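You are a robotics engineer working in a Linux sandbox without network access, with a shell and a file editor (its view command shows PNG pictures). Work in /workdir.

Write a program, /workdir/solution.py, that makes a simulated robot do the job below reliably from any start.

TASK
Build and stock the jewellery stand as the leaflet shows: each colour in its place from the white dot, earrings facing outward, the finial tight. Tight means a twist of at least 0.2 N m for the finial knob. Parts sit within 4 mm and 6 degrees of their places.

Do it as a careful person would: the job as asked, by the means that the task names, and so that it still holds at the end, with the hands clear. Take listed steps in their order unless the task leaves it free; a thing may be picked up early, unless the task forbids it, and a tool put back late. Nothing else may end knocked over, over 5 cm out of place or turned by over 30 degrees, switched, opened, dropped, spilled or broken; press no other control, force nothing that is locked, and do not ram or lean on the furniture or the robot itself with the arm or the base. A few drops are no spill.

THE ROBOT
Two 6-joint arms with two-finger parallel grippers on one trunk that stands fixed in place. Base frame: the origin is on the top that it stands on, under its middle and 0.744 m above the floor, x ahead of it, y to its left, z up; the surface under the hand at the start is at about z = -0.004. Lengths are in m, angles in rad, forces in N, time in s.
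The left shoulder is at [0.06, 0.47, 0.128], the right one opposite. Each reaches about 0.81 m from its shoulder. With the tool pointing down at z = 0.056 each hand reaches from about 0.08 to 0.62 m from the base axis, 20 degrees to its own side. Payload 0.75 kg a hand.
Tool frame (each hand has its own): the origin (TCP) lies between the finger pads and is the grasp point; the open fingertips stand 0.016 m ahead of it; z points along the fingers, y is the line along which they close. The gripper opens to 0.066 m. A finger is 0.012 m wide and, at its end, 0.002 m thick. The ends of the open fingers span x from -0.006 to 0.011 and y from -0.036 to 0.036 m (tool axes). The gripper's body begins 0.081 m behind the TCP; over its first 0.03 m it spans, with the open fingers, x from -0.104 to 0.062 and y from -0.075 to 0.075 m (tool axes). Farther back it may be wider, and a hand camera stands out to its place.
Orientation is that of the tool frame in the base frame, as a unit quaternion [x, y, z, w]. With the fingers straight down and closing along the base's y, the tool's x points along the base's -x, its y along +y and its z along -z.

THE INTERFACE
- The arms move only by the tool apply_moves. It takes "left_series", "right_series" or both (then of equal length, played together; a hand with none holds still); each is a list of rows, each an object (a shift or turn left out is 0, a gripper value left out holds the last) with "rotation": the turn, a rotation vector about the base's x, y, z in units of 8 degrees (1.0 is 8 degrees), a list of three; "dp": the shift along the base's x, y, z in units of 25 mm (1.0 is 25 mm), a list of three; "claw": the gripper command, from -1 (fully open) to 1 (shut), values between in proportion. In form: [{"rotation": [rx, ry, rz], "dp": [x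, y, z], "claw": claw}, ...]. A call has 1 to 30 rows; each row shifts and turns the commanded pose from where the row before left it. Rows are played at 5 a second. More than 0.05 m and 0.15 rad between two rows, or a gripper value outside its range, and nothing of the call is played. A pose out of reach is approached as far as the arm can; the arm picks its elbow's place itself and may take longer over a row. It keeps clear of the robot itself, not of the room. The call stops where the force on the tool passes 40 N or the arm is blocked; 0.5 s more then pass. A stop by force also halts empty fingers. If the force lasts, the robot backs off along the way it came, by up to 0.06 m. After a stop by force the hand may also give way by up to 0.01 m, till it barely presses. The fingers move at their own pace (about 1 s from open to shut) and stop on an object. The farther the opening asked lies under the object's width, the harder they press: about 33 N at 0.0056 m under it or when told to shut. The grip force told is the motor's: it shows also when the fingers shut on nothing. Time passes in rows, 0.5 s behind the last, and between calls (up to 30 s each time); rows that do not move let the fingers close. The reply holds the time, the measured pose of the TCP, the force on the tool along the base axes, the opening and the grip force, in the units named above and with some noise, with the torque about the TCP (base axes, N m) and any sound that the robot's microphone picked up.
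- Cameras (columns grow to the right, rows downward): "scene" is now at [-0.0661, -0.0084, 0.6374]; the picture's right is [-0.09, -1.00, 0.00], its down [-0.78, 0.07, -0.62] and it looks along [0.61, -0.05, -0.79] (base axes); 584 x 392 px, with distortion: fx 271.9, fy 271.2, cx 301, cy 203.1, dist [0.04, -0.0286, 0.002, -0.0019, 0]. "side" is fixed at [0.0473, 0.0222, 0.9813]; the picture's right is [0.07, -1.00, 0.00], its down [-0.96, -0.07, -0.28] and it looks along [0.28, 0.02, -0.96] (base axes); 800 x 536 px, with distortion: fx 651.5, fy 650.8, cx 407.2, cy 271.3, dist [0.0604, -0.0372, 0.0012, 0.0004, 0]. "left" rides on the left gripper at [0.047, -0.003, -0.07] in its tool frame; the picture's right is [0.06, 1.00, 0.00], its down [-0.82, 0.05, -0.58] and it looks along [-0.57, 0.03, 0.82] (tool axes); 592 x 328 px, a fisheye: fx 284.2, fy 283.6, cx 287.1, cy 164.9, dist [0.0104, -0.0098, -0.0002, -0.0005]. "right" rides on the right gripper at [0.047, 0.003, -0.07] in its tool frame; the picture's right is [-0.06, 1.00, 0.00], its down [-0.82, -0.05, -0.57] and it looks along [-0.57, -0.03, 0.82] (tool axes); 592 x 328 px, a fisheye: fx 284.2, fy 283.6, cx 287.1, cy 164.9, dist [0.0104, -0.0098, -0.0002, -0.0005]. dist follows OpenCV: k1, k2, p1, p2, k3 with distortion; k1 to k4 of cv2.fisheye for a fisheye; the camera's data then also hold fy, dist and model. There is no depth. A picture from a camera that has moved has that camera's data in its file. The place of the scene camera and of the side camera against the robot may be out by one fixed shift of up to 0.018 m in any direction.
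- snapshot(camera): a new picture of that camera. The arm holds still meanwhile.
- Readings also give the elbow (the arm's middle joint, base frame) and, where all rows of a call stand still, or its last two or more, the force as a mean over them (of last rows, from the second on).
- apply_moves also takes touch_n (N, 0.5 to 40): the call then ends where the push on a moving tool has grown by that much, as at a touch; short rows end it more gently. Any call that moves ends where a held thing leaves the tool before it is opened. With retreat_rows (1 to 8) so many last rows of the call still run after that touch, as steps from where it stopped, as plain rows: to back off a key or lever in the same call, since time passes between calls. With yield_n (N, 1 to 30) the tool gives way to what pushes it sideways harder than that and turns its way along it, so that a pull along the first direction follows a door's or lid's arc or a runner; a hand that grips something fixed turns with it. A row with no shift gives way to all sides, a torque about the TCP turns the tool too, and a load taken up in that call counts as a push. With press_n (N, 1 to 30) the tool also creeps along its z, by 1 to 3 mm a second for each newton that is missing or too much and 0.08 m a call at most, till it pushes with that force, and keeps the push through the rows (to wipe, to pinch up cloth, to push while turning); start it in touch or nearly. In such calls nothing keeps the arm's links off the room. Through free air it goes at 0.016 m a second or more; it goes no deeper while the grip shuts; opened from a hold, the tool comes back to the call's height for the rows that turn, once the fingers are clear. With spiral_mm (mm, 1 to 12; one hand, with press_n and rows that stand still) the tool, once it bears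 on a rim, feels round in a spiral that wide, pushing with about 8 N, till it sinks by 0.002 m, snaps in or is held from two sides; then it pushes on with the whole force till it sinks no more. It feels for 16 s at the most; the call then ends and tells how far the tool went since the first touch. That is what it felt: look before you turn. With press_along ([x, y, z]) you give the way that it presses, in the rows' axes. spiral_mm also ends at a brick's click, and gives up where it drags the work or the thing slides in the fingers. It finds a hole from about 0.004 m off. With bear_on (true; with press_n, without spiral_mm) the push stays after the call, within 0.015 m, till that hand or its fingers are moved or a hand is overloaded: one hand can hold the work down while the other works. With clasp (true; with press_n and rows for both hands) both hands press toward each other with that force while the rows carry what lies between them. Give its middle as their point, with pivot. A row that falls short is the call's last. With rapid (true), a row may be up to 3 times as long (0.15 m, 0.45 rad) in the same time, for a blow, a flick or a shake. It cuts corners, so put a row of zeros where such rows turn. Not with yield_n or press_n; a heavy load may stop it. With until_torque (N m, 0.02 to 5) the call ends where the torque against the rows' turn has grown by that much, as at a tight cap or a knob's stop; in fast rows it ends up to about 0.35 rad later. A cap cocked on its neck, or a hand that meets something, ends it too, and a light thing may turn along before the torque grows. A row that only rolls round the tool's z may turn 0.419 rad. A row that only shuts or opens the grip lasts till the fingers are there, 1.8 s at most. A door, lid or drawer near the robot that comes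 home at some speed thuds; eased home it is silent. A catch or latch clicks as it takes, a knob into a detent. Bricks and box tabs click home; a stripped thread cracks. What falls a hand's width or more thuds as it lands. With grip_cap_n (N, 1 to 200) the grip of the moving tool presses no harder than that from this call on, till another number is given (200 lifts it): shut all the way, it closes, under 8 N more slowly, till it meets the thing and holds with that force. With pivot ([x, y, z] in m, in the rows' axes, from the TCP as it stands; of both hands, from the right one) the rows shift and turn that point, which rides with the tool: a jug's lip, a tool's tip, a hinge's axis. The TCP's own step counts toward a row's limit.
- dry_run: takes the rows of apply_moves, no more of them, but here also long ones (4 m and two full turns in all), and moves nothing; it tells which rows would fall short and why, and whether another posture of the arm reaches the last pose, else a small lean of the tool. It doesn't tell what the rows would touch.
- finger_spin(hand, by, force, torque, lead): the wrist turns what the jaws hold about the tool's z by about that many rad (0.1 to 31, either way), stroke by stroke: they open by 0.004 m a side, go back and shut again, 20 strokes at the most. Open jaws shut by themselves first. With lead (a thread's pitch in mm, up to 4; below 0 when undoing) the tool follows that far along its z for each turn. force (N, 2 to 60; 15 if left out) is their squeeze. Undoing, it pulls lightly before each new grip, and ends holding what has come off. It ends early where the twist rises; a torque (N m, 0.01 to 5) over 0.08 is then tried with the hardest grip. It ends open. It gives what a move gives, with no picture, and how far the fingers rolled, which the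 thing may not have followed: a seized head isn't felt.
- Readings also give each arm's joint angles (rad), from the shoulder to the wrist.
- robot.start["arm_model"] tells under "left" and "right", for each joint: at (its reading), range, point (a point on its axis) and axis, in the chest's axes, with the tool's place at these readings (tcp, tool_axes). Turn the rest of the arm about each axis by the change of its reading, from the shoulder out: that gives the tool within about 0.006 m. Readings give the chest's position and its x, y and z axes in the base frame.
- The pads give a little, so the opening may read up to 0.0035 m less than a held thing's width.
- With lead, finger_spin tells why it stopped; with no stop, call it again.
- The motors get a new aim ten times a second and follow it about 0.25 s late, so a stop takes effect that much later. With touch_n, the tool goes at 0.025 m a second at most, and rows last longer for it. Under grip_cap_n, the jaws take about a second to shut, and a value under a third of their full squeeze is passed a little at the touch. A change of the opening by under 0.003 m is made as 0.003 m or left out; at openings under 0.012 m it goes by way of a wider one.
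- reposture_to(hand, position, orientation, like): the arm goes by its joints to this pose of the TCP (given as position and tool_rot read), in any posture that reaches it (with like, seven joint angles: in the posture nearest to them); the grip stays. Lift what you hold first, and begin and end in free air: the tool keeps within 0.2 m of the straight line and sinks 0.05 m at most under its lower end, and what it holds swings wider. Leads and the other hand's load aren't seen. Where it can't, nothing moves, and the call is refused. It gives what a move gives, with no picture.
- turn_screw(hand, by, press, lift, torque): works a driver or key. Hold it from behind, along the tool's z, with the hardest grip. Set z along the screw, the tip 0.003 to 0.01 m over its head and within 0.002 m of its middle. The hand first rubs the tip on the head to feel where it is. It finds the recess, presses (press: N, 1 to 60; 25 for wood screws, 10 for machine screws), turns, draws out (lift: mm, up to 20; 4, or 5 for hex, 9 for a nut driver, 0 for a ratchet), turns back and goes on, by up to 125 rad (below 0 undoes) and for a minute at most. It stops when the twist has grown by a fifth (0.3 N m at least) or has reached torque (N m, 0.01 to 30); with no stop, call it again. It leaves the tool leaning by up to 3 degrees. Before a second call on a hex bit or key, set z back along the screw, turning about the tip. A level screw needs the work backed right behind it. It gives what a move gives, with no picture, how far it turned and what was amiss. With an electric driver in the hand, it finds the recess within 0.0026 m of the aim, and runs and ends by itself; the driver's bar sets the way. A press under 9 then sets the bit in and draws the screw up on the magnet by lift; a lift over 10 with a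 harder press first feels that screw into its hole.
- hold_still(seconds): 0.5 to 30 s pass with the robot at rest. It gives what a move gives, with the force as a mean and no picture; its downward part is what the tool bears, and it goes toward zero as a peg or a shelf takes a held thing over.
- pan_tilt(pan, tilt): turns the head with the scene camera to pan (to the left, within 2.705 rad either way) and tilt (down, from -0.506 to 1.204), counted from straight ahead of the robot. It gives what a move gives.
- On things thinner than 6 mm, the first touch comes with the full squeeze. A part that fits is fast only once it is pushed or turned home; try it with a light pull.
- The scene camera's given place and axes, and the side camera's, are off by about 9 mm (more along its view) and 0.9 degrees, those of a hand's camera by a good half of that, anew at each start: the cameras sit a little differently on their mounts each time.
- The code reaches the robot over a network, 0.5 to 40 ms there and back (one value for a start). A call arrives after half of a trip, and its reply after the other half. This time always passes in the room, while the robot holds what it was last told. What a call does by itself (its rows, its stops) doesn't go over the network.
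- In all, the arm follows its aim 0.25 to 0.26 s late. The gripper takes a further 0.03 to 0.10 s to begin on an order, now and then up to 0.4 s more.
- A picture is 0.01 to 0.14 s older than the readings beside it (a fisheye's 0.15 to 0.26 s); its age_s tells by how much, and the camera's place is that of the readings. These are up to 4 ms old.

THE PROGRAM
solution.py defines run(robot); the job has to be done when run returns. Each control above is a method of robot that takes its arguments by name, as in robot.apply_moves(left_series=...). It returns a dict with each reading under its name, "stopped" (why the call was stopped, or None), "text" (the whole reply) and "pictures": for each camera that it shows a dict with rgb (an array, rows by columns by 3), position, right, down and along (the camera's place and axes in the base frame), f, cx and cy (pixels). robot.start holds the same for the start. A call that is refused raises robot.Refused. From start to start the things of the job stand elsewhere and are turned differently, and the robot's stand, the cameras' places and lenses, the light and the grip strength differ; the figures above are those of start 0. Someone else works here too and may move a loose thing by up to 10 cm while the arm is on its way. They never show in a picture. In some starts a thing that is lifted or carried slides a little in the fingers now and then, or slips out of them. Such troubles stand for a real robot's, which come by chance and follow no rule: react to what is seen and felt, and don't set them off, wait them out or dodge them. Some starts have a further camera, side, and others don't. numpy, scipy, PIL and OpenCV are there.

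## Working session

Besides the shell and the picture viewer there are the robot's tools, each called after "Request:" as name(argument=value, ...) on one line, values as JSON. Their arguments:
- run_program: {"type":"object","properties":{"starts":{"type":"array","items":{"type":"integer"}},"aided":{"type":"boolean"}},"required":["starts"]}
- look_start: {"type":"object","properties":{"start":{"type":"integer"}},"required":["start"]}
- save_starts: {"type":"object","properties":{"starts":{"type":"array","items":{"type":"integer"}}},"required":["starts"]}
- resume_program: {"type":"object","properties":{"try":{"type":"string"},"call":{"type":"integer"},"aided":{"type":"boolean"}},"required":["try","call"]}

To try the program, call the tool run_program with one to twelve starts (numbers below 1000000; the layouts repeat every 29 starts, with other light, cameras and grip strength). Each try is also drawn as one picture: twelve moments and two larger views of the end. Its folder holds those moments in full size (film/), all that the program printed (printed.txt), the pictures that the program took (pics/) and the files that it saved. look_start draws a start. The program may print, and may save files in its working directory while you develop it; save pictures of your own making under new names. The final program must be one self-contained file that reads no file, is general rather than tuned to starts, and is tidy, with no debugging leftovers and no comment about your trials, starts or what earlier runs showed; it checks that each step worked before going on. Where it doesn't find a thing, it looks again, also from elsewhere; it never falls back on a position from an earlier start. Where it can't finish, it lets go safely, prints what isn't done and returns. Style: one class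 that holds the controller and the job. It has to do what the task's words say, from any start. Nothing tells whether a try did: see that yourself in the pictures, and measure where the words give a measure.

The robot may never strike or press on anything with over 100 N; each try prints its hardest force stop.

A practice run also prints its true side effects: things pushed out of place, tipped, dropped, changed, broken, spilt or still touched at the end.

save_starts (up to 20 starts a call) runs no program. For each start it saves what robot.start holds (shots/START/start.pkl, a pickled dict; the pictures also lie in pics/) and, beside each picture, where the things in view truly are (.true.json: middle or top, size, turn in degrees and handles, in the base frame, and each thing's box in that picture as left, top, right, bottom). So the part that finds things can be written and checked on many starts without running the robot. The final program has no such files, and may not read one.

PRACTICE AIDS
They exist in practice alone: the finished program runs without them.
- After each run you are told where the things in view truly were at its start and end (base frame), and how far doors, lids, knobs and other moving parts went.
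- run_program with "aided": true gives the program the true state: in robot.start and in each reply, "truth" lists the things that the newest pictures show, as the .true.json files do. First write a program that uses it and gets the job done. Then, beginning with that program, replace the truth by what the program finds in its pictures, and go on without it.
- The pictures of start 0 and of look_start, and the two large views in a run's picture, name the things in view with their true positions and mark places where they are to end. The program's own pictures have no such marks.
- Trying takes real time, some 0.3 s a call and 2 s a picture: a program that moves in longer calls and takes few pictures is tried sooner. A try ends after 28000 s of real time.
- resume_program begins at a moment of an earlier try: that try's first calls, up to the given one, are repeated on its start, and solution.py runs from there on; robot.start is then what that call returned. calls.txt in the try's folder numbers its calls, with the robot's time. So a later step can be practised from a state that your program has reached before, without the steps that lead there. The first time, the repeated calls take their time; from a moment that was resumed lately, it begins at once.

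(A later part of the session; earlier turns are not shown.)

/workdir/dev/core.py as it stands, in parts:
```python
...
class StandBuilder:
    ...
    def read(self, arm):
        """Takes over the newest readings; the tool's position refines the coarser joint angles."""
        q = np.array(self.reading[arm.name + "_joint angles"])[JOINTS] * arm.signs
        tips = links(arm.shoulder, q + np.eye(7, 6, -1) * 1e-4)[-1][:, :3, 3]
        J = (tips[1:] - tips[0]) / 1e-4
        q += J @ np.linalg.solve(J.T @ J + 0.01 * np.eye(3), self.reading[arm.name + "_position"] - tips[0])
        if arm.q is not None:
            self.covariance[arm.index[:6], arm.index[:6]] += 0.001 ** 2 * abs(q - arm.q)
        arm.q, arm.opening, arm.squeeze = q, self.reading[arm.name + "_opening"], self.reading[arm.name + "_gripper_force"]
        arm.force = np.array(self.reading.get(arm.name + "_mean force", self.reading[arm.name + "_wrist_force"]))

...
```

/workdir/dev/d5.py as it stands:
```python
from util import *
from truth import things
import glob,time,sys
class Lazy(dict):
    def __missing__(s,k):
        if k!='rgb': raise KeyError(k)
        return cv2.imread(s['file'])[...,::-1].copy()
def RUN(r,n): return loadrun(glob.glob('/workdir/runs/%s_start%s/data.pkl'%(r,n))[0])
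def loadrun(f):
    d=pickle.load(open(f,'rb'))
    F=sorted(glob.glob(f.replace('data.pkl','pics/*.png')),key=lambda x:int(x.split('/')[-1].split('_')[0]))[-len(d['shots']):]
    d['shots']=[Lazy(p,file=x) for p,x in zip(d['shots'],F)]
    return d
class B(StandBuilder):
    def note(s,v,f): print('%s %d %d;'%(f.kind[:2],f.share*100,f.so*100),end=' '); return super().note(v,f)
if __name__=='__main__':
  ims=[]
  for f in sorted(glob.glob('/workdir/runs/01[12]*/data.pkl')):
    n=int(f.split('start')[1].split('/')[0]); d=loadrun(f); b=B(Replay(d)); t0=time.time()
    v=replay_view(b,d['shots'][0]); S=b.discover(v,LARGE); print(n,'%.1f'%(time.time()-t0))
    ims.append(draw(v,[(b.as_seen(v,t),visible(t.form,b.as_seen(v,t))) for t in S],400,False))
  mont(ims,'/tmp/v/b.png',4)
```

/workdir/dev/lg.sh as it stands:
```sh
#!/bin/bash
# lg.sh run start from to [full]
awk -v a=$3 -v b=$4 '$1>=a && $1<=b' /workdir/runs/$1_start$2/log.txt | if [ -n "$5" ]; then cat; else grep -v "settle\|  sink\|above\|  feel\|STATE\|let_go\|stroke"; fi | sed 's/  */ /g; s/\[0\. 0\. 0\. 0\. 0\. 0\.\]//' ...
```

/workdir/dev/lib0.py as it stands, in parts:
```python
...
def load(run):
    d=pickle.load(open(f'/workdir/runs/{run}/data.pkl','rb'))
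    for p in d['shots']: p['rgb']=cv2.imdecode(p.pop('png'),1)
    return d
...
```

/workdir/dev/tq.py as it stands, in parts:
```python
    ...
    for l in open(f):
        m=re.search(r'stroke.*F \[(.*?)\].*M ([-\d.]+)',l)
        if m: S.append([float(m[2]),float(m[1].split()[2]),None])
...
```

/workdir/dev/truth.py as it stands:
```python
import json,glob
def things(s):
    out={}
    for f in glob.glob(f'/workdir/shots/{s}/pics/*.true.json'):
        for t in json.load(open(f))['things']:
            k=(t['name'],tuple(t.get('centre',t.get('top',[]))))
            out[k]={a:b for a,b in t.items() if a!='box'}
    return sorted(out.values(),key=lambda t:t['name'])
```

```bash
cd /workdir/dev; cat sh.py tr.py tr2.py fr.py p1.py; ./lg.sh 037 60 235 450 | cut -c1-200 | head -120
```

```text
"""sh.py run start shots... : pictures with fits (suffix f = full frame)"""
from d5 import *
d=RUN(*sys.argv[1:3]); ims=[]
for a in sys.argv[3:]:
    p=d['shots'][int(a.strip('fl'))]; v=make_view(p); v.rgb=p['rgb']; F=[(f[1],f[2]) for f in p.get('fits',[])]
    if a[-1]=='l': F=F[-1:]
    ims.append(draw(v,F or [(np.eye(4),np.zeros((0,8)))],480 if a[-1]=='f' else 360,a[-1]!='f',25))
mont(ims,'/tmp/v/b.png',min(len(ims),3 if any(a[-1]=='f' for a in sys.argv[3:]) else 4))
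"""tr.py run start kind: when did a (unique) truth thing move"""
from d5 import *
d=RUN(*sys.argv[1:3]); last=None
for k,p in enumerate(d['shots']):
    for x in p.get('truth') or []:
        if kind(x)==sys.argv[3] and (last is None or norm(np.subtract(x['centre'],last))>.0015): last=x['centre']; print(k,p['call'],p['tag'][-40:],x['centre'],x['tilt'])
"""tr2.py run start [from to]: newly seen truth positions"""
from d5 import *
d=RUN(*sys.argv[1:3]); seen=[]; a,b=map(int,sys.argv[3:5]) if len(sys.argv)>3 else (0,9999)
for k,p in enumerate(d['shots']):
    for x in p.get('truth') or []:
        if not any(kk==kind(x) and norm(np.subtract(x['centre'],c))<.004 for kk,c in seen):
            seen.append((kind(x),x['centre']))
            if k>3 and a<=p['call']<=b and 'feel' not in p['tag']: print('#%d'%k,p['call'],p['tag'][-34:-5],kind(x),x['centre'],x['tilt'])
"""forced replay of survey views on a saved state"""
from d5 import *
def load_state(run,n,call=None,cls=StandBuilder):
    d=RUN(run,n); F=sorted(glob.glob('/workdir/runs/%s_start%s/state_*.pkl'%(run,n)),key=lambda f:int(f.split('_')[-1][:-4]))
    f=F[0] if call is None else [x for x in F if int(x.split('_')[-1][:-4])<=call][-1]
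    b=cls(Replay(d)); b.__dict__.update(pickle.load(open(f,'rb'))); return b,d
if __name__=='__main__':
  for n in sys.argv[2:]:
    b,d=load_state(sys.argv[1],n) if glob.glob('/workdir/runs/%s_start%s/state_*'%(sys.argv[1],n)) else (None,None)
    old=[(t.kind,b.middle(t)) for t in b.loose(SMALL)]; b.things=[t for t in b.things if t.kind not in SMALL]; b.hints=[]; k=0
    for p in d['shots']:
        if 'survey' in p['tag']: b.discover(replay_view(b,p),SMALL); k+=1
    print(n,k,'views',len(b.loose(SMALL)),'things; hints',[(h.kind,int(1e3*min(norm((m-h.place*b.scale)[:2]) for _,m in old))) for h in b.hints])
"""planner on true layouts"""
from util import *
from truth import things
import sys,time
def world(n):
    d=pickle.load(open('/workdir/shots/%d/start.pkl'%n,'rb')); b=StandBuilder(Replay(dict(start=d))); T=things(n)
    tb=[t for t in T if kind(t)=='base'][0]; b.state[b.size]=tb['size'][0]/.196; b.state[b.table.index]=tb['foot_top_z'][0]; Z=[0]*6; rc=iter(RING_COLOURS)
    for t in T:
        if kind(t)=='card': continue
        M=tpose(t)
        if t['tilt']>20: M[2,3]=tb['foot_top_z'][0]; M=M@RESTS['cone'][1][1]
        x=b.new_thing(kind(t),b.table,M,Z)
        if x.kind=='ring': x.colour=next(rc)
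    C=[t for t in T if kind(t)=='card']; R=turn(2,C[0]['yaw']*DEG); P=np.array([c['centre'] for c in C]); P[:,2]=tb['foot_top_z'][0]
    rack=b.new_thing('rack',b.table,frame(P.mean(0))@R@frame((-72.4/4*MM,0,0)),Z)
    for s,c in zip(RACK_SLOTS,'yellow blue purple red orange green'.split()):
        x=b.new_thing('card',rack,b.pose(rack)@b.sized(s),Z); x.colour=c; x.seat=Record(parent=rack,place=s,depth=.015)
    return b
if __name__=='__main__':
  for n in map(int,sys.argv[1:]) if sys.argv[1:] else range(29):
    b=world(n); out=[]; t0=time.time()
    b.search=lambda p:0
    while len(b.to_do)>1:
        pt,th=b.pair(); seat=b.seat(pt); o=pt.kind[:2]
        for leg in range(4):
            try: a,g,h,tg=b.plan(th,seat); o+=a.name[0].upper()+'%.0f'%(np.arccos(-h[2,2])/DEG/10)+('' if tg.depth else 'u' if lean(tg.place)<1 else 'l')
            except Unfinished: tg=seat; o+='!!!'
            b.attach(th,tg.parent,b.place(tg),[0]*6); th.seat=tg if tg.depth else None
            if tg is seat: break
        th.fitted=True; b.to_do=[p for p in b.to_do if p is not pt]
        if len(o)>4 or int(o[3])>3: out.append(o)
    print(n,*out,'%.0fs'%(time.time()-t0))
235 t492 see base 0.78/0.78 len571 sur0.7 [ 0.1 0. 0. -0. -0. 0. ] #72
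280 t557 see card 0.82/0.85 len248 sur1.5 [ 0.1 -0.3 0.1 -0.2 0. 0.2] #73
280 t557 see base 0.83/0.84 len631 sur1.0 [-0.3 -0. -0.1 -0. 0. 0. ] #73
283 t560 see base 0.81/0.82 len567 sur0.8 [ 0.1 0.1 0.1 -0. -0. 0. ] #74
298 t582 fingers 15.6 0.1
300 t585 see card 0.83 len210 sur1.0 [ 0.3 -0.2 0.1 1.5 0.4 0.2] #75
302 t589 see card 0.76 len199 sur1.5 [-0.1 0.5 -0.7 -0.8 -0.2 -0.1] #76
302 t589 PICK card yellow left tilt -30 w3 h56
304 t593 see card 0.76/0.87 len247 sur2.4 MOVED [ 1.5 -1.8 0.3 -0.3 -0.2 -0.4] #77
306 t595 see card 0.78/0.79 len286 sur0.7 [-0.1 -0.3 -0. -0.1 0. 0. ] #78
308 t597 see card 0.53 len357 sur1.1 [-0.1 0.3 0.1 0.2 -0. -0. ] #79
309 t598 fingers 4.4 33.3
311 t606 INSERT 0.015
312 t606 see card 0.48/0.61 len433 sur2.9 MOVED [-9.7 3.6 -0.3 2.5 8.2 -1. ] #80
312 t606 see base 0.82/0.82 len471 sur0.8 [-0.3 -0.5 -0.6 -0.1 0.1 0. ] #80
315 t609 see base 0.74/0.77 len454 sur0.5 [-0.1 0. -0.1 -0. 0. 0. ] #81
364 t680 see card 0.51/0.53 len389 sur0.8 [ 1.6 0.2 -0.7 0.2 -0.6 -0. ] #82
364 t680 see base 0.78/0.79 len471 sur0.7 [-0.1 -0.1 0. -0. 0. -0. ] #82
367 t683 see base 0.77/0.78 len441 sur0.5 [ 0.1 0. 0. -0. -0. 0. ] #83
411 t749 see card 0.49/0.48 len251 sur1.1 [ 0.6 -0.1 -0.6 -0. 0.2 0.1] #84
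411 t749 see base 0.81/0.82 len461 sur0.7 [ 0. 0.1 0.2 0. -0. 0. ] #84
414 t752 see base 0.77/0.78 len447 sur0.7 [-0.1 -0. -0.1 0. 0. 0. ] #85
434 t782 fingers 15.6 0.0
436 t784 see card 0.31 len230 sur2.1 BAD  #86
438 t786 see card 0.25 len246 sur3.3 BAD  #87
440 t788 see base 0.80/0.81 len790 sur0.8 [ 0.4 -0. 0.1 0. -0. -0. ] #88
442 t792 see card 0.20 len211 sur3.7 BAD  #89
444 t794 see card 0.16 len183 sur1.2 BAD  #90
444 t794 FORGET card yellow [ 0.27 -0.1 0.03]
444 t794 TROUBLE yellow card it did not stay in its place
444 t794 RUMMAGE yellow card [ 0.27 -0.1 0.02]
```

```bash
cd /workdir/dev; ./lg.sh 037 60 205 236; python sh.py 037 60 76f 77f 78f 79f 80f 81f 82f 84f 86f
```

```text
206 t447 see base 0.83/0.83 len530 sur0.6 [ 0.1 0. -0.1 -0. -0. 0. ] #65
217 t463 fingers 15.6 0.0
219 t466 see card 0.87 len272 sur1.0 [ 0.1 -0.1 -0. 0.4 0.8 0.8] #66
221 t471 see card 0.86 len198 sur1.3 [-0.3 -0.8 0.1 0.7 -0.1 -0.3] #67
221 t471 PICK card purple left tilt -0 w3 h56
223 t475 see card 0.77/0.77 len274 sur1.3 [-0. 0.8 0.4 0.1 -0.1 0.1] #68
225 t477 see card 0.77/0.77 len291 sur0.2 [ 0. -0. 0.1 -0. -0. 0. ] #69
228 t480 see card 0.72 len373 sur0.5 [ 0. -0. 0.2 -0. -0.1 -0.1] #70
229 t481 fingers 2.6 32.9
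231 t489 INSERT 0.015
232 t489 see card 0.89/0.85 len240 sur0.8 [-0.5 0.2 -0.2 0. 0.3 -0.3] #71
232 t489 see base 0.84/0.85 len634 sur0.9 [-0.1 -0.6 -0.1 -0. 0. -0. ] #71
235 t492 see base 0.78/0.78 len571 sur0.7 [ 0.1 0. 0. -0. -0. 0. ] #72
```

View /tmp/v/b.png

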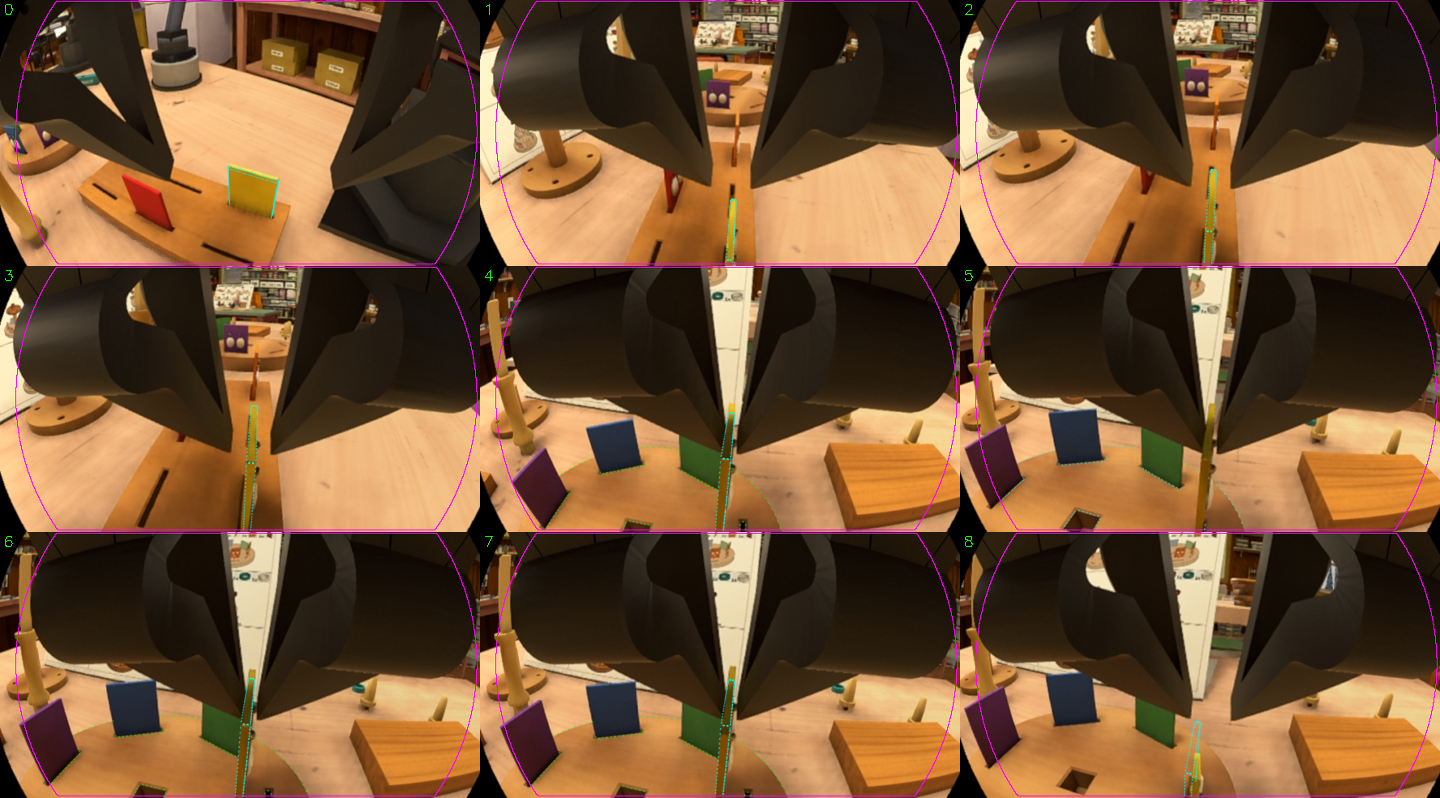

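```bash
cd /workdir/dev; cat util.py d5.py rec.py; python sh.py 037 60 79 80 82 84 87 89 90 88; ./lg.sh 037 60 309 436 full | head -150
```

```text
import pickle,core
from core import *
from lib0 import mont,plot,load
np.set_printoptions(precision=2,suppress=True,linewidth=200)
def tpose(t):
    return frame([t['centre'][0],t['centre'][1],t['foot_top_z'][0]])@turn(2,t['yaw']*DEG)
def kind(t): return t['name'].split()[-1]
def rel(b,v,t):
    M=inverse(b.eye(v))@b.pose(t); M[:3,3]/=b.scale; return M
def draw(v,items,size=400,crop=True,pad=14):
    U=[];N=[]
    for M,E in items:
        p,n,_=trace(v,M,E[E[:,7]>0]); ok=sample(v.free,p)==255; U.append(p[ok]); N.append(n[ok])
    A=np.vstack(U); H,W=v.free.shape; a=np.array([0,0]); c=np.array([W,H])
    if crop and len(A): a=np.maximum(A.min(0)-pad,0).astype(int); c=np.minimum(A.max(0)+pad,c).astype(int)
    s=size/max(c-a); im=v.rgb if hasattr(v,'rgb') else v.colour.astype(np.uint8)
    im=im.copy(); im[cv2.morphologyEx(v.free,cv2.MORPH_GRADIENT,np.ones((2,2)))>0]=(255,0,255)
    im=cv2.resize(im[a[1]:c[1],a[0]:c[0]],None,fx=s,fy=s,interpolation=cv2.INTER_CUBIC)
    for P,Nn,col in zip(U,N,[(0,255,255),(0,255,0),(80,80,255),(255,255,255)]*9):
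        for u,k in zip((P-a+.5)*s-.5,Nn):
            t=np.array([k[1],-k[0]])*min(1.5,.5*s); cv2.line(im,tuple(((u-t)*16).astype(int)),tuple(((u+t)*16).astype(int)),col,1,cv2.LINE_AA,4)
    return np.ascontiguousarray(im[::-1,::-1] if v.fisheye else im)
class Replay:
    def __init__(s,d): s.start=d['start']
    def snapshot(s,camera): return dict(pictures={camera:s.p})
def replay_view(b,p):
    b.robot.p=p; b.reading=p['read']; arm=[a for a in b.arms if a.name==p['cam']]
    for a in b.arms: b.read(a)
    v=b.snap(*arm); v.rgb=p['rgb']; return v
LINK_MASS = np.array([0, 0.79, 0.32, 0.41, 0.115, 0.6])
LINK_CENTRE = np.array([[0, 0, 0], [0, 0, 208], [0, 0, 105], [0, 0, -48], [0, 0, 45], [-22, 0, -100]]) * MM
GIVE = np.array([0, 0.04, 0.15, 0.5, 0.35, 0]) * DEG
def weight_torque(shoulder, q):
    F = np.array(links(shoulder, q))
    centres = carry(F, LINK_CENTRE[:, None])[:, 0]
    return np.array([F[j, :3, AXES[j]] @ np.cross(LINK_MASS[j:] @ (centres[j:] - F[j, :3, 3]), -9.81 * UP)
                     for j in range(6)])
AXES=[2,1,1,2,1,2]
from util import *
from truth import things
import glob,time,sys
class Lazy(dict):
    def __missing__(s,k):
        if k!='rgb': raise KeyError(k)
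        return cv2.imread(s['file'])[...,::-1].copy()
def RUN(r,n): return loadrun(glob.glob('/workdir/runs/%s_start%s/data.pkl'%(r,n))[0])
def loadrun(f):
    d=pickle.load(open(f,'rb'))
    F=sorted(glob.glob(f.replace('data.pkl','pics/*.png')),key=lambda x:int(x.split('/')[-1].split('_')[0]))[-len(d['shots']):]
    d['shots']=[Lazy(p,file=x) for p,x in zip(d['shots'],F)]
    return d
class B(StandBuilder):
    def note(s,v,f): print('%s %d %d;'%(f.kind[:2],f.share*100,f.so*100),end=' '); return super().note(v,f)
if __name__=='__main__':
  ims=[]
  for f in sorted(glob.glob('/workdir/runs/01[12]*/data.pkl')):
    n=int(f.split('start')[1].split('/')[0]); d=loadrun(f); b=B(Replay(d)); t0=time.time()
    v=replay_view(b,d['shots'][0]); S=b.discover(v,LARGE); print(n,'%.1f'%(time.time()-t0))
    ims.append(draw(v,[(b.as_seen(v,t),visible(t.form,b.as_seen(v,t))) for t in S],400,False))
  mont(ims,'/tmp/v/b.png',4)
from util import *
import time,traceback
class Rec:
    """records readings and pictures"""
    def __init__(s,r): s.r=r; s.start=r.start; s.Refused=r.Refused; s.last=s.slim(r.start); s.shots=[]; s.log=[]; s.calls=[]; s.tag=''; s.truth=r.start.get('truth')
    def slim(s,d): return {k:v for k,v in d.items() if k not in('pictures','truth')}
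    def where(s): return '/'.join(f.name for f in traceback.extract_stack() if f.filename.endswith('core.py'))
    def snapshot(s,camera):
        r=s.r.snapshot(camera=camera); p=dict(r['pictures'][camera],cam=camera,tag=s.where(),read=s.last,truth=r.get('truth'),call=len(s.calls)); s.truth=r.get('truth')
        p.pop('rgb'); s.shots.append(p); s.calls.append(('snapshot',camera,len(s.shots)-1,p['tag'])); return r
    def __getattr__(s,n):
        def f(**k):
            r=getattr(s.r,n)(**k); s.last=s.slim(r); s.calls.append((n,k,s.last,s.where())); return r
        return f
    def save(s,**k): pickle.dump(dict(start=s.slim(s.start),shots=s.shots,log=s.log,calls=s.calls,**k),open('data.pkl','wb'))
309 t598 fingers 4.4 33.3
310 t601 above [0.6 0.4 1.1] F [ 2. -1. -4.] o4.4 
311 t606 INSERT 0.015
312 t606 see card 0.48/0.61 len433 sur2.9 MOVED [-9.7 3.6 -0.3 2.5 8.2 -1. ] #80
312 t606 see base 0.82/0.82 len471 sur0.8 [-0.3 -0.5 -0.6 -0.1 0.1 0. ] #80
313 t608 feel [-0.1 0.2 1.7] F [0. 1. 2.] o4.4 rel [-0.1 0.3 36.7] tilt 0.1
314 t609 feel [0.5 0. 1.6] F [ 0. -1. 2.] o4.4 rel [ 0.6 0.2 25.9] tilt 0.2
315 t609 see base 0.74/0.77 len454 sur0.5 [-0.1 0. -0.1 -0. 0. 0. ] #81
316 t611 settle [ 0.1 0.3 -0.6] F [ 1. -3. 1.] o4.4 rel [ 0.1 0.4 17.7] tilt 0.1
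317 t612 sink [ 0.1 0.1 -1. ] F [-1. 7. 0.] o4.4 rel [ 0.3 0.7 13.7] tilt 0.3
318 t614 sink [ 0.1 -0.2 2.4] F [ 1. -8. 1.] o4.4 rel [ 0.3 0.4 13.1] tilt 0.2
319 t615 sink [ 0.1 -0.5 3.1] F [ 1. -5. -0.] o4.4 rel [ 0.3 -0.1 13.2] tilt 0.1
320 t617 feel [ 0.7 -0. -0. ] F [ 0. -0. -2.] o4.4 rel [ 1.3 0. 20.3] tilt 0.3
321 t618 settle [ 0.7 1. -2.2] F [ 2. -10. 1.] o4.4 rel [ 1. 1.4 16.1] tilt 0.4
322 t620 settle [ 0.6 1. -2.3] F [ 1. -3. -1.] o4.4 rel [ 0.7 1.5 16. ] tilt 0.5
323 t621 settle [ 0.3 -0. -2.5] F [ 1. -5. -1.] o4.4 rel [ 0.3 0.2 15.8] tilt 0.2
324 t622 sink [-0.8 -0.3 1.7] F [ 0. -1. 1.] o4.4 rel [-0.4 -0.2 14.5] tilt 0.1
325 t624 sink [-0.7 -0.5 2.9] F [-1. 3. 1.] o4.4 rel [-0.4 -0.4 14.4] tilt 0.1
326 t625 sink [-0.8 -0.6 1.4] F [ 0. -2. 2.] o4.4 rel [-0.4 -0.5 12.8] tilt 0.1
327 t627 sink [-0.8 -0.6 2. ] F [ 0. -2. 2.] o4.4 rel [-0.5 -0.4 11.8] tilt 0.2
328 t628 sink [-0.8 -0.8 2.8] F [-0. -2. 2.] o4.4 rel [-0.5 -0.7 11.6] tilt 0.1
329 t630 sink [-0.8 -0.8 3. ] F [-0. 0. 2.] o4.4 rel [-0.5 -0.7 11.6] tilt 0.1
330 t632 feel [ 0.2 -1.3 3.1] F [-0. 3. -2.] o4.4 rel [-0.4 -2.3 23.4] tilt 0.2
331 t633 settle [-0.8 -0.7 -4.2] F [ 2. -12. -1.] o4.4 rel [-1.5 0.1 14.1] tilt 0.5
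332 t634 settle [-1. -0.1 -4.5] F [ 1. -9. -1.] o4.4 rel [-1.7 0.8 13.7] tilt 0.6
333 t636 settle [-0.5 -0.9 0. ] F [-0. 1. -3.] o4.4 rel [-1. -0.4 18.3] tilt 0.2
334 t637 settle [ 0.1 -0.5 -1.2] F [ 1. -8. -1.] o4.4 rel [-0.2 0.2 17. ] tilt 0.3
335 t638 sink [-0.2 0.1 0.8] F [ 1. -5. 1.] o4.4 rel [-0.5 0.1 14.9] tilt 0.1
336 t640 sink [-0.1 -0.3 1.1] F [ 0. -4. 1.] o4.4 rel [-0.3 -0.3 13. ] tilt 0.2
337 t642 sink [-0.1 -0.3 3. ] F [-1. 2. 1.] o4.4 rel [-0.3 -0.3 13. ] tilt 0.2
338 t643 sink [-0.3 0.6 1.4] F [ 1. -4. 2.] o4.4 rel [-0.5 0.9 11.4] tilt 0.4
339 t644 sink [-0.2 -0.2 3. ] F [-1. 2. 1.] o4.4 rel [-0.4 -0.2 11.4] tilt 0.1
340 t646 sink [-0.2 -0.3 2.7] F [ 1. -4. 2.] o4.4 rel [-0.5 -0.4 11.1] tilt 0.0
341 t648 feel [-0.3 -1. -0.4] F [ 1. -3. -2.] o4.4 rel [-0.9 -1.6 19.9] tilt 0.2
342 t649 settle [-0.9 -0.3 1.4] F [-1. 8. -1.] o4.4 rel [-1. -1.2 19.7] tilt 0.2
343 t650 settle [-0.9 -0.4 2.1] F [-1. 5. 1.] o4.4 rel [-1. -1.3 20.4] tilt 0.2
344 t652 settle [-0.9 -0.4 2.1] F [-2. 9. -1.] o4.4 rel [-1. -1.3 20.4] tilt 0.2
345 t653 settle [0.3 0. 2.3] F [-0. 1. 1.] o4.4 rel [ 0.3 -0.9 20.6] tilt 0.1
346 t654 sink [-0.2 -0.4 -0.3] F [ 0. -3. 2.] o4.4 rel [-0. -1.4 17.3] tilt 0.3
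347 t656 sink [-0.1 -0.4 0.7] F [ 0. -3. 2.] o4.4 rel [ 0.1 -1.4 15. ] tilt 0.2
348 t658 sink [-0.3 0.2 0.9] F [ 0. -3. 2.] o4.4 rel [-0.1 -0.7 12.9] tilt 0.2
349 t659 sink [ 0. -1.5 4.6] F [-1. 6. 1.] o4.4 rel [ 0.4 -3. 14.5] tilt 0.6
350 t661 sink [ 0.1 -1.2 3. ] F [-0. -2. 2.] o4.4 rel [ 0.4 -2.8 14.5] tilt 0.7
351 t662 feel [ 0.1 0.2 -2.7] F [ 1. -4. -2.] o4.4 rel [ 0.5 -2.5 17.6] tilt 0.7
352 t664 settle [ 0.6 2.5 -5.7] F [ 2. -12. -1.] o4.4 rel [ 1.4 3.9 12.7] tilt 0.6
353 t665 settle [ 0.9 -0.9 1.7] F [-1. 5. -2.] o4.4 rel [ 1.7 -0.5 20. ] tilt 0.4
354 t666 settle [0.7 0.4 0.3] F [ 1. -4. 1.] o4.4 rel [ 1.5 1.1 18.6] tilt 0.1
355 t668 sink [-0.2 -0.3 0.6] F [ 0. -2. 1.] o4.4 rel [ 1.3 0.5 16.2] tilt 0.2
356 t669 sink [-0.1 0.4 -0.4] F [ 0. -4. 2.] o4.4 rel [ 1.3 1.3 12.8] tilt 0.2
357 t671 sink [ 0.2 -1.9 6.2] F [-1. 6. 0.] o4.4 rel [ 1.7 -1.7 15.9] tilt 0.8
358 t672 sink [-0.2 0.2 -1.1] F [ 1. -2. 1.] o4.4 rel [ 1.2 1.1 11.9] tilt 0.2
359 t674 sink [ 0.2 -1.7 3.5] F [-0. -0. 2.] o4.4 rel [ 1.7 -1.3 12.3] tilt 0.6
360 t675 sink [-0. -0.9 3.3] F [-1. 4. 0.] o4.4 rel [ 1.4 -0.3 12.7] tilt 0.5
361 t677 feel [-0. -0.3 -1.2] F [ 1. -9. -1.] o4.4 rel [ 1.4 -0.6 19.1] tilt 0.5
362 t678 feel [-0.1 -1.1 0.2] F [-0. 3. -2.] o4.4 rel [-0.1 -1.4 35.2] tilt 0.2
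363 t680 feel [-0.7 1. -4.8] F [ 1. -11. -0.] o4.4 rel [-0.7 16.2 29.5] tilt 0.3
364 t680 see card 0.51/0.53 len389 sur0.8 [ 1.6 0.2 -0.7 0.2 -0.6 -0. ] #82
364 t680 see base 0.78/0.79 len471 sur0.7 [-0.1 -0.1 0. -0. 0. -0. ] #82
365 t682 feel [ 0.7 -1.3 6.4] F [-1. 10. -2.] o4.4 rel [ 0.9 -2.2 41.4] tilt 0.8
366 t683 feel [0.7 0.2 3.7] F [ 0. -1. 2.] o4.4 rel [ 1. -0.1 28. ] tilt 0.3
367 t683 see base 0.77/0.78 len441 sur0.5 [ 0.1 0. 0. -0. -0. 0. ] #83
368 t685 settle [0.4 0.3 2.5] F [0. 1. 2.] o4.4 rel [-0.7 0. 20.8] tilt 0.1
369 t686 sink [ 0. 0.5 -1.3] F [ 0. -3. 2.] o4.4 rel [-0.6 0.5 16.5] tilt 0.0
370 t688 sink [ 0.2 0.8 -0.2] F [ 0. -1. 2.] o4.4 rel [-0.4 0.7 13.4] tilt 0.1
371 t690 sink [ 0.4 -1. 3.4] F [-1. 10. -0.] o4.4 rel [-0.1 -1.4 13.8] tilt 0.4
372 t691 sink [-0.3 -0.7 -1.5] F [-0. -6. 5.] o4.4 rel [-1. -0.9 9.3] tilt 0.3
373 t693 sink [-1.2 -1.6 2.2] F [-1. -6. 7.] o4.4 rel [-1.6 -2.9 8.5] tilt 0.7
374 t694 feel [-0.6 0.2 -4.1] F [ 0. 0. -3.] o4.4 rel [-2.4 -2.3 16.2] tilt 0.4
375 t696 settle [ 0.9 -0.2 0.8] F [-2. 8. -1.] o4.4 rel [ 1.8 -1. 19.1] tilt 0.2
376 t697 settle [0.1 0.6 2. ] F [-1. 9. -1.] o4.4 rel [ 0.9 -0.1 20.3] tilt 0.3
377 t698 sink [-0. 0.8 -2.7] F [ 1. -3. 2.] o4.4 rel [ 0.9 0.8 14.6] tilt 0.2
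378 t700 sink [ 0.2 -0.5 3.1] F [-0. -1. 2.] o4.4 rel [ 1.2 -1.1 14.7] tilt 0.5
379 t701 sink [-0.4 -0. -0.1] F [-0. 1. 1.] o4.4 rel [ 0.3 -0.3 11.6] tilt 0.4
380 t703 sink [-0.1 -1.4 1.4] F [-2. 10. -1.] o4.4 rel [ 0.7 -1.8 10. ] tilt 0.4
381 t704 sink [-0.2 -1. 2.3] F [-0. -2. 3.] o4.4 rel [ 0.8 -3.2 9.3] tilt 0.6
382 t706 sink [-0.5 -1.2 2.8] F [-0. -3. 5.] o4.4 rel [ 0.7 -3.3 9.1] tilt 0.6
383 t708 feel [-0.2 -1.3 -1.5] F [-1. 2. -2.] o4.4 rel [ 0.4 -4.6 18.8] tilt 0.6
384 t709 settle [ 0.9 0.2 -8.1] F [ 2. -12. -1.] o4.4 rel [ 0.8 2.2 10.2] tilt 0.7
385 t711 settle [ 0.2 0.6 -6.2] F [ 2. -11. -1.] o4.4 rel [-0. 2.6 12.1] tilt 0.6
386 t712 settle [-0.2 -0.5 -0.6] F [ 0. 1. -3.] o4.4 rel [-0.8 1.1 17.6] tilt 0.4
387 t714 sink [-0.7 1.5 -5.8] F [ 0. -7. 3.] o4.4 rel [-1.3 2.9 8.8] tilt 0.6
388 t715 sink [-0.6 -0.6 2.2] F [-0. -9. 9.] o4.4 rel [-1. 1.6 8.1] tilt 0.7
389 t717 feel [-0.2 0.2 -3.9] F [ 0. -2. -3.] o4.4 rel [-1.3 1.6 16.4] tilt 0.6
390 t718 settle [-0. -0.5 8.1] F [-2. 10. -1.] o4.4 rel [-0.4 -2.8 26.4] tilt 0.9
391 t720 settle [-0.9 -0.7 7.4] F [-1. 6. 0.] o4.4 rel [-1.6 -2.9 25.6] tilt 0.8
392 t721 settle [-0.6 -0.5 6.3] F [-0. 2. 1.] o4.4 rel [-1.3 -2.6 24.6] tilt 0.7
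393 t723 settle [-0.6 -0.1 1.3] F [-1. 10. -1.] o4.4 rel [-1.4 -1.3 19.6] tilt 0.2
394 t724 sink [ 0.3 0.3 -1.5] F [ 0. -2. 2.] o4.4 rel [-0.9 -1.1 15.1] tilt 0.0
395 t726 sink [-0.3 0.1 0.1] F [-0. 0. 2.] o4.4 rel [-1.8 -1.3 12.1] tilt 0.2
396 t727 sink [-0.5 -0.2 -0.4] F [-2. 8. 2.] o4.4 rel [-1.9 -1.6 8.8] tilt 0.1
397 t729 sink [-0.1 -0.1 3. ] F [-0. -1. 3.] o4.4 rel [-1.8 -1.8 8.8] tilt 0.0
398 t730 sink [-2.6 -1. 1.1] F [-2. 3. 5.] o4.4 rel [-4.2 -2.8 6.9] tilt 0.2
399 t732 sink [-3.4 -2.3 2.3] F [-2. -5. 8.] o4.4 rel [-5. -4.3 6.1] tilt 0.4
400 t734 feel [-0.3 -0.7 -1.8] F [-0. 2. -3.] o4.4 rel [-5.3 -4.8 18.5] tilt 0.2
401 t735 settle [ -0.8 0.7 -10.2] F [ 1. -13. -1.] o4.4 rel [0.5 2.2 8.1] tilt 0.9
402 t737 settle [-0.1 -0.8 -4.6] F [ 1. -7. -2.] o4.4 rel [ 1.3 0.3 13.7] tilt 0.5
403 t738 settle [-0.3 0.3 -6.2] F [ 2. -12. -0.] o4.4 rel [ 1.2 1.3 12.1] tilt 0.5
404 t740 settle [ 0.1 -0.1 -1. ] F [-0. 1. -3.] o4.4 rel [ 1.4 0.8 17.3] tilt 0.4
405 t741 sink [-0.5 2.2 -6.4] F [ 1. -8. 2.] o4.4 rel [0.7 3.4 7.9] tilt 0.8
406 t742 sink [-0.6 0.3 2.5] F [-1. 0. 5.] o4.4 rel [0.8 3.5 7.5] tilt 0.6
407 t744 sink [-0.5 0.7 3.2] F [-1. 7. -0.] o4.4 rel [0.5 3.7 7.6] tilt 0.4
408 t746 feel [ 0.3 -0.7 -3.2] F [ 1. -1. -3.] o4.4 rel [ 0.9 3.1 17.1] tilt 0.5
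409 t747 feel [ 0.2 -0.8 1.1] F [-0. 1. -3.] o4.4 rel [ 0.1 -0.8 36.1] tilt 0.1
410 t749 feel [ 0.2 0.7 -4. ] F [ 1. -11. 0.] o4.4 rel [ 0.7 16.2 30.3] tilt 0.3
411 t749 see card 0.49/0.48 len251 sur1.1 [ 0.6 -0.1 -0.6 -0. 0.2 0.1] #84
411 t749 see base 0.81/0.82 len461 sur0.7 [ 0. 0.1 0.2 0. -0. 0. ] #84
412 t750 feel [0.9 0.3 7.4] F [-1. 10. -1.] o4.4 rel [ 1.1 -0.8 42.5] tilt 0.9
413 t752 feel [1.1 0.6 4.7] F [-0. 2. 1.] o4.4 rel [ 1.3 0.2 29. ] tilt 0.4
414 t752 see base 0.77/0.78 len447 sur0.7 [-0.1 -0. -0.1 0. 0. 0. ] #85
415 t754 settle [ 0.7 -0. 4. ] F [ 0. -1. 2.] o4.4 rel [-0.7 0.4 22.3] tilt 0.2
416 t755 settle [ 0.8 -0.1 2.6] F [-0. -0. 2.] o4.4 rel [-0.8 0.3 20.9] tilt 0.2
417 t756 sink [-0.3 0.2 -0.2] F [ 0. -2. 2.] o4.4 rel [-1.1 0.7 17.7] tilt 0.1
418 t758 sink [-0.2 0.1 0.2] F [-0. -2. 2.] o4.4 rel [-1.1 0.1 14.9] tilt 0.4
419 t759 sink [-0. -0.2 1.9] F [-1. 7. 0.] o4.4 rel [-0.7 -0.1 13.8] tilt 0.4
420 t761 sink [ 0.1 0.4 -0.8] F [ 0. -3. 2.] o4.4 rel [-0.7 0.3 10. ] tilt 0.5
421 t762 sink [-0.4 -0.5 -0.5] F [-0. -4. 4.] o4.4 rel [-0.7 -0.4 6.5] tilt 0.7
422 t764 sink [-0.5 -0.8 3. ] F [-2. 10. 0.] o4.4 rel [-0.9 -0.7 6.5] tilt 0.7
423 t765 sink [-3.1 -1.4 1.1] F [-2. -5. 7.] o4.4 rel [-3.6 -1.6 4.6] tilt 0.9
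424 t767 feel [-0.6 0.6 -7.9] F [ 0. -0. -3.] o4.6 rel [-4.3 -0.4 12.4] tilt 0.4
425 t769 settle [-2. -1.1 1.4] F [-1. 9. -1.] o4.6 rel [-1.4 -3. 19.7] tilt 0.4
426 t770 settle [-1.2 0.5 -2.6] F [ 1. -8. 0.] o4.6 rel [-0.5 -0.7 15.7] tilt 0.4
427 t772 settle [ 0.2 -0.5 1.7] F [-0. 4. -2.] o4.6 rel [ 1. -2.3 20. ] tilt 0.2
428 t773 sink [-0.1 -0. -1.9] F [ 1. -2. 2.] o4.6 rel [ 1. -2.4 15.2] tilt 0.3
429 t775 sink [-0.4 -0. -0.1] F [-1. 3. 1.] o4.6 rel [ 0.4 -2.5 12. ] tilt 0.4
430 t776 sink [-0. -0.1 1.6] F [-0. -1. 2.] o4.6 rel [ 1. -2.4 10.7] tilt 0.2
431 t778 sink [-0.8 -0.4 -2. ] F [-1. -1. 5.] o4.6 rel [ 0.7 -2.8 5.8] tilt 0.4
432 t779 sink [-3.4 -2.2 0.2] F [-2. -2. 7.] o4.6 rel [-2.1 -5.4 3. ] tilt 1.1
433 t781 let_go [-0.3 -0.5 0.4] F [-1. 1. 1.] o4.6 rel [-2.4 -6. 3.4] tilt 1.1
434 t782 fingers 15.6 0.0
435 t784 above [-0.5 0.3 -8.6] F [-0. -0. -3.] o15.6 
436 t784 see card 0.31 len230 sur2.1 BAD  #86
```

View /tmp/v/b.png

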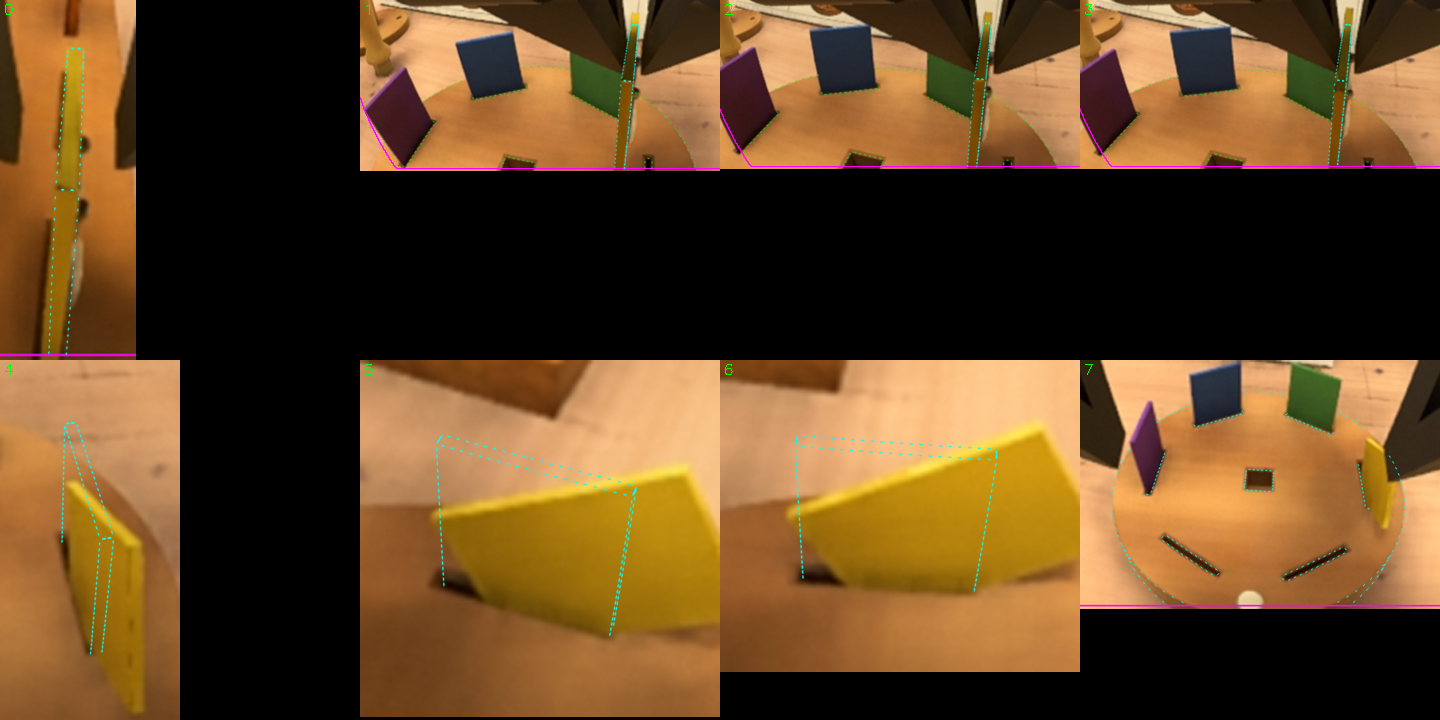

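```bash
cd /workdir/dev; cat > q1.py <<'E'
"""insert statistics: kind, tilt, opening, elbow, calls used"""
from d5 import *
import re,os
rows=[]
for f in sorted(glob.glob('/workdir/runs/0[23]*_start*/log.txt')):
    r=int(f.split('/')[-2][:3])
    if r<23 or not os.path.exists(f.replace('log.txt','data.pkl')): continue
    d=pickle.load(open(f.replace('log.txt','data.pkl'),'rb')); cur=None
    for l in d['log']:
        w=l.split()
        if len(w)<3: continue
        if w[2]=='PICK': cur=dict(run=f.split('/')[-2],kind=w[3],arm=w[5],tilt=float(w[7]),op=None,ins=None,z=[],peck=0,call=int(w[0]),fit=None)
        elif not cur: continue
        elif w[2]=='fingers' and cur['op'] is None: cur['op']=float(w[3])
        elif w[2]=='INSERT': cur['ins']=int(w[0]); cur['depth']=float(w[3])
        elif cur['ins'] and w[2]=='see' and cur['fit'] is None: cur['fit']=' '.join(w[4:])
        elif cur['ins'] and w[2]=='settle': cur['z'].append(float(re.findall(r'\[(.*?)\]',l)[0].split()[2])); c=d['calls'][int(w[0])-1]; cur['q']=np.array(c[2][cur['arm']+'_joint angles'])[JOINTS]; cur['last']='s'
        elif cur['ins'] and w[2]=='sink' and cur.get('last')=='s': cur['peck']+=1; cur['last']=''
        elif cur['ins'] and w[2] in('fingers','TROUBLE') and 'q' in cur: cur['end']=w[2]; rows.append(cur); cur=None
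pickle.dump(rows,open('/tmp/q1.pkl','wb'))
print(len(rows))
E=np.array([r['q'][2] for r in rows])
for a,b in zip([0,.6,.7,.8,.9,1,1.2,1.5,2],[.6,.7,.8,.9,1,1.2,1.5,2,4]):
    R=[r for r in rows if a<=r['q'][2]<b]
    if R:
        C=[r['peck'] for r in R if r['kind']=='card']; O=[r['peck'] for r in R if r['kind']!='card']
        print(a,b,len(R),'z rms %.1f'%np.sqrt(np.mean(np.concatenate([r['z'] for r in R])**2)),'cards',np.bincount(C or [0]),'others',np.bincount(O or [0]))
C=[r for r in rows if r['kind']=='card']
for t in sorted({r['tilt'] for r in C}):
    R=[r for r in C if r['tilt']==t]; print(t,len(R),'wide',sum(r['op']>3.2 for r in R),np.bincount([r['peck'] for r in R]))
for r in rows:
    if r['peck']>4 or r['kind']=='card' and 3.2<r['op']<10: print(r['run'],r['call'],r['kind'],r['tilt'],r['op'],'elbow %.2f'%r['q'][2],'pecks',r['peck'],r['end'][0],r['fit'])
E
python q1.py
```

```text
277
0 0.6 1 z rms 4.8 cards [0 1] others [1]
0.6 0.7 4 z rms 2.8 cards [0 4] others [1]
0.7 0.8 7 z rms 4.0 cards [0 0 0 0 0 0 0 0 0 0 0 0 1] others [0 6]
0.8 0.9 22 z rms 3.0 cards [0 2] others [ 0 19  0  0  0  0  0  1]
0.9 1 29 z rms 2.4 cards [0 4 1 0 1] others [ 0 22  1]
1 1.2 56 z rms 2.3 cards [0 6 0 1 1 2 2 1 0 0 0 0 1 0 0 1 0 0 0 0 0 0 0 0 0 2] others [ 0 38  1]
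1.2 1.5 64 z rms 2.1 cards [ 0 22  3  1  0  0  1  1  0  0  1  0  0  0  0  0  0  0  0  0  0  0  0  0  0  1] others [ 0 31  0  0  0  1  0  0  0  0  1  0  0  0  0  1]
1.5 2 81 z rms 0.9 cards [ 0 42  2  0  0  0  0  0  0  0  0  0  0  0  0  0  0  0  0  0  0  0  0  0  0  1] others [ 0 34  1  0  0  1]
2 4 13 z rms 1.0 cards [0 3 0 0 0 0 0 0 0 0 0 0 0 0 0 0 0 0 0 0 0 0 0 0 0 2] others [0 7 1]
-80.0 1 wide 1 [0 0 0 0 0 0 0 0 0 0 0 0 0 0 0 0 0 0 0 0 0 0 0 0 0 1]
-60.0 1 wide 0 [0 0 0 0 0 0 0 0 0 0 0 0 0 0 0 0 0 0 0 0 0 0 0 0 0 1]
-30.0 3 wide 1 [0 2 0 0 0 0 0 0 0 0 0 0 1]
-20.0 2 wide 0 [0 2]
-10.0 13 wide 2 [0 9 1 0 1 1 1]
-0.0 90 wide 1 [ 0 70  5  2  1  1  2  2  0  0  1  0  1  0  0  1  0  0  0  0  0  0  0  0  0  4]
60.0 1 wide 0 [0 1]
023_start34 652 finial -0.0 25.9 elbow 1.29 pecks 5 T 0.66/0.66 len255 sur0.6 [ 0.3 -0.1 -0.1 -0. 0.1 -0. ] #173
023_start37 595 finial 10.0 25.9 elbow 1.74 pecks 5 f 0.68/0.79 len209 sur1.2 MOVED [-4.1 -0.2 -1.2 0. 8.7 -0.1] #162
023_start49 129 card -0.0 2.5 elbow 1.28 pecks 7 f 0.57/0.61 len191 sur0.8 [-0.2 -0. 0. -0.1 0.4 -0.4] #58
023_start49 263 card -10.0 2.5 elbow 1.13 pecks 6 f 0.82/0.82 len231 sur1.5 [ 0.3 -0.4 0.2 -0.7 -0.5 0.1] #81
023_start49 344 card -0.0 2.5 elbow 1.50 pecks 10 f 0.68/0.69 len197 sur2.0 [-0.4 1.1 0.4 0.7 0.4 -0.5] #90
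023_start56 280 post 90.0 10.8 elbow 1.32 pecks 10 f 0.69/0.71 len639 sur2.0 [ 0.7 0.1 -1. 0.1 -0.1 0.1] #83
023_start56 500 cone 60.0 13.8 elbow 0.84 pecks 7 f 0.76/0.76 len229 sur0.7 [-0.4 -0. 0.1 0.2 0.4 -0. ] #115
026_start60 23 card -80.0 27.9 elbow 2.17 pecks 25 T 0.27/0.55 len248 sur2.5 MOVED [ 1. 12.9 4.6 8.8 -0.8 0.1] #13
029_start62 152 card -60.0 2.6 elbow 2.23 pecks 25 T 0.50/0.28 len201 sur3.3 [-0.5 0.6 -0.1 0.2 -0.1 -0.4] #68
029_start63 220 card -0.0 5.3 elbow 0.60 pecks 1 f 0.62/0.64 len415 sur4.1 [-0.6 2.1 0.3 0.8 0.6 -0. ] #84
029_start63 395 card -10.0 4.9 elbow 0.94 pecks 1 f 0.66/0.77 len455 sur4.2 MOVED [-5.6 2.8 3.4 1.9 6.7 -0.9] #138
029_start64 178 card -0.0 2.6 elbow 1.81 pecks 25 T 0.52/0.59 len212 sur1.2 MOVED [ 11.9 0.2 -1.4 0.5 -10. -1. ] #73
029_start64 1030 card -10.0 5.0 elbow 1.22 pecks 1 f 0.57/0.83 len253 sur2.6 MOVED [ 6.1 1.9 4.9 1.4 -4.8 -0.2] #207
029_start64 1118 card -0.0 2.6 elbow 1.07 pecks 5 f 0.70/0.75 len276 sur1.7 [-1.7 -0.2 0.5 -0.2 1.8 -0.1] #232
033_start69 170 card -0.0 2.6 elbow 1.03 pecks 12 f 0.83/0.87 len192 sur1.5 [ 1. 0. -0.3 0. -1. -0.1] #79
033_start69 418 card -0.0 2.6 elbow 1.01 pecks 6 f 0.77/0.78 len228 sur1.4 [-0.4 -0.2 0.3 0.1 -0.2 -0. ] #121
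033_start69 743 card -0.0 2.6 elbow 1.12 pecks 25 T 0.64/0.60 len234 sur1.0 [-0.2 0.4 0.1 0.1 0.3 -0.4] #201
033_start71 243 card -0.0 2.6 elbow 1.44 pecks 25 T 0.65/0.64 len254 sur1.3 [ 0.2 -0.1 0.2 0.2 -0. 0.6] #90
033_start72 436 card -0.0 2.5 elbow 1.08 pecks 25 T 0.62/0.69 len265 sur1.2 MOVED [ 0.9 0.3 -0.8 0.2 -2.6 -0.7] #156
037_start115 252 card -0.0 2.7 elbow 1.17 pecks 15 f 0.69/0.70 len194 sur0.9 [-0.1 0.5 -0. 0.5 0.2 -0.1] #82
037_start30 111 card -0.0 2.7 elbow 1.18 pecks 7 f 0.72/0.77 len256 sur0.8 [ 0.1 0.3 0.1 0.4 -0.1 0.1] #52
037_start30 334 post 20.0 10.9 elbow 1.23 pecks 15 T 0.57/0.57 len272 sur2.2 [-7.1 -0.3 0.2 -0.2 2.2 0. ] #96
037_start60 221 card -0.0 2.6 elbow 1.37 pecks 6 f 0.89/0.85 len240 sur0.8 [-0.5 0.2 -0.2 0. 0.3 -0.3] #71
037_start60 302 card -30.0 4.4 elbow 0.79 pecks 12 f 0.48/0.61 len433 sur2.9 MOVED [-9.7 3.6 -0.3 2.5 8.2 -1. ] #80
037_start61 132 card -10.0 2.7 elbow 1.13 pecks 5 f 0.85/0.88 len262 sur1.5 [ 0.2 -0.5 0.2 -0.6 -0.7 0.2] #51
```

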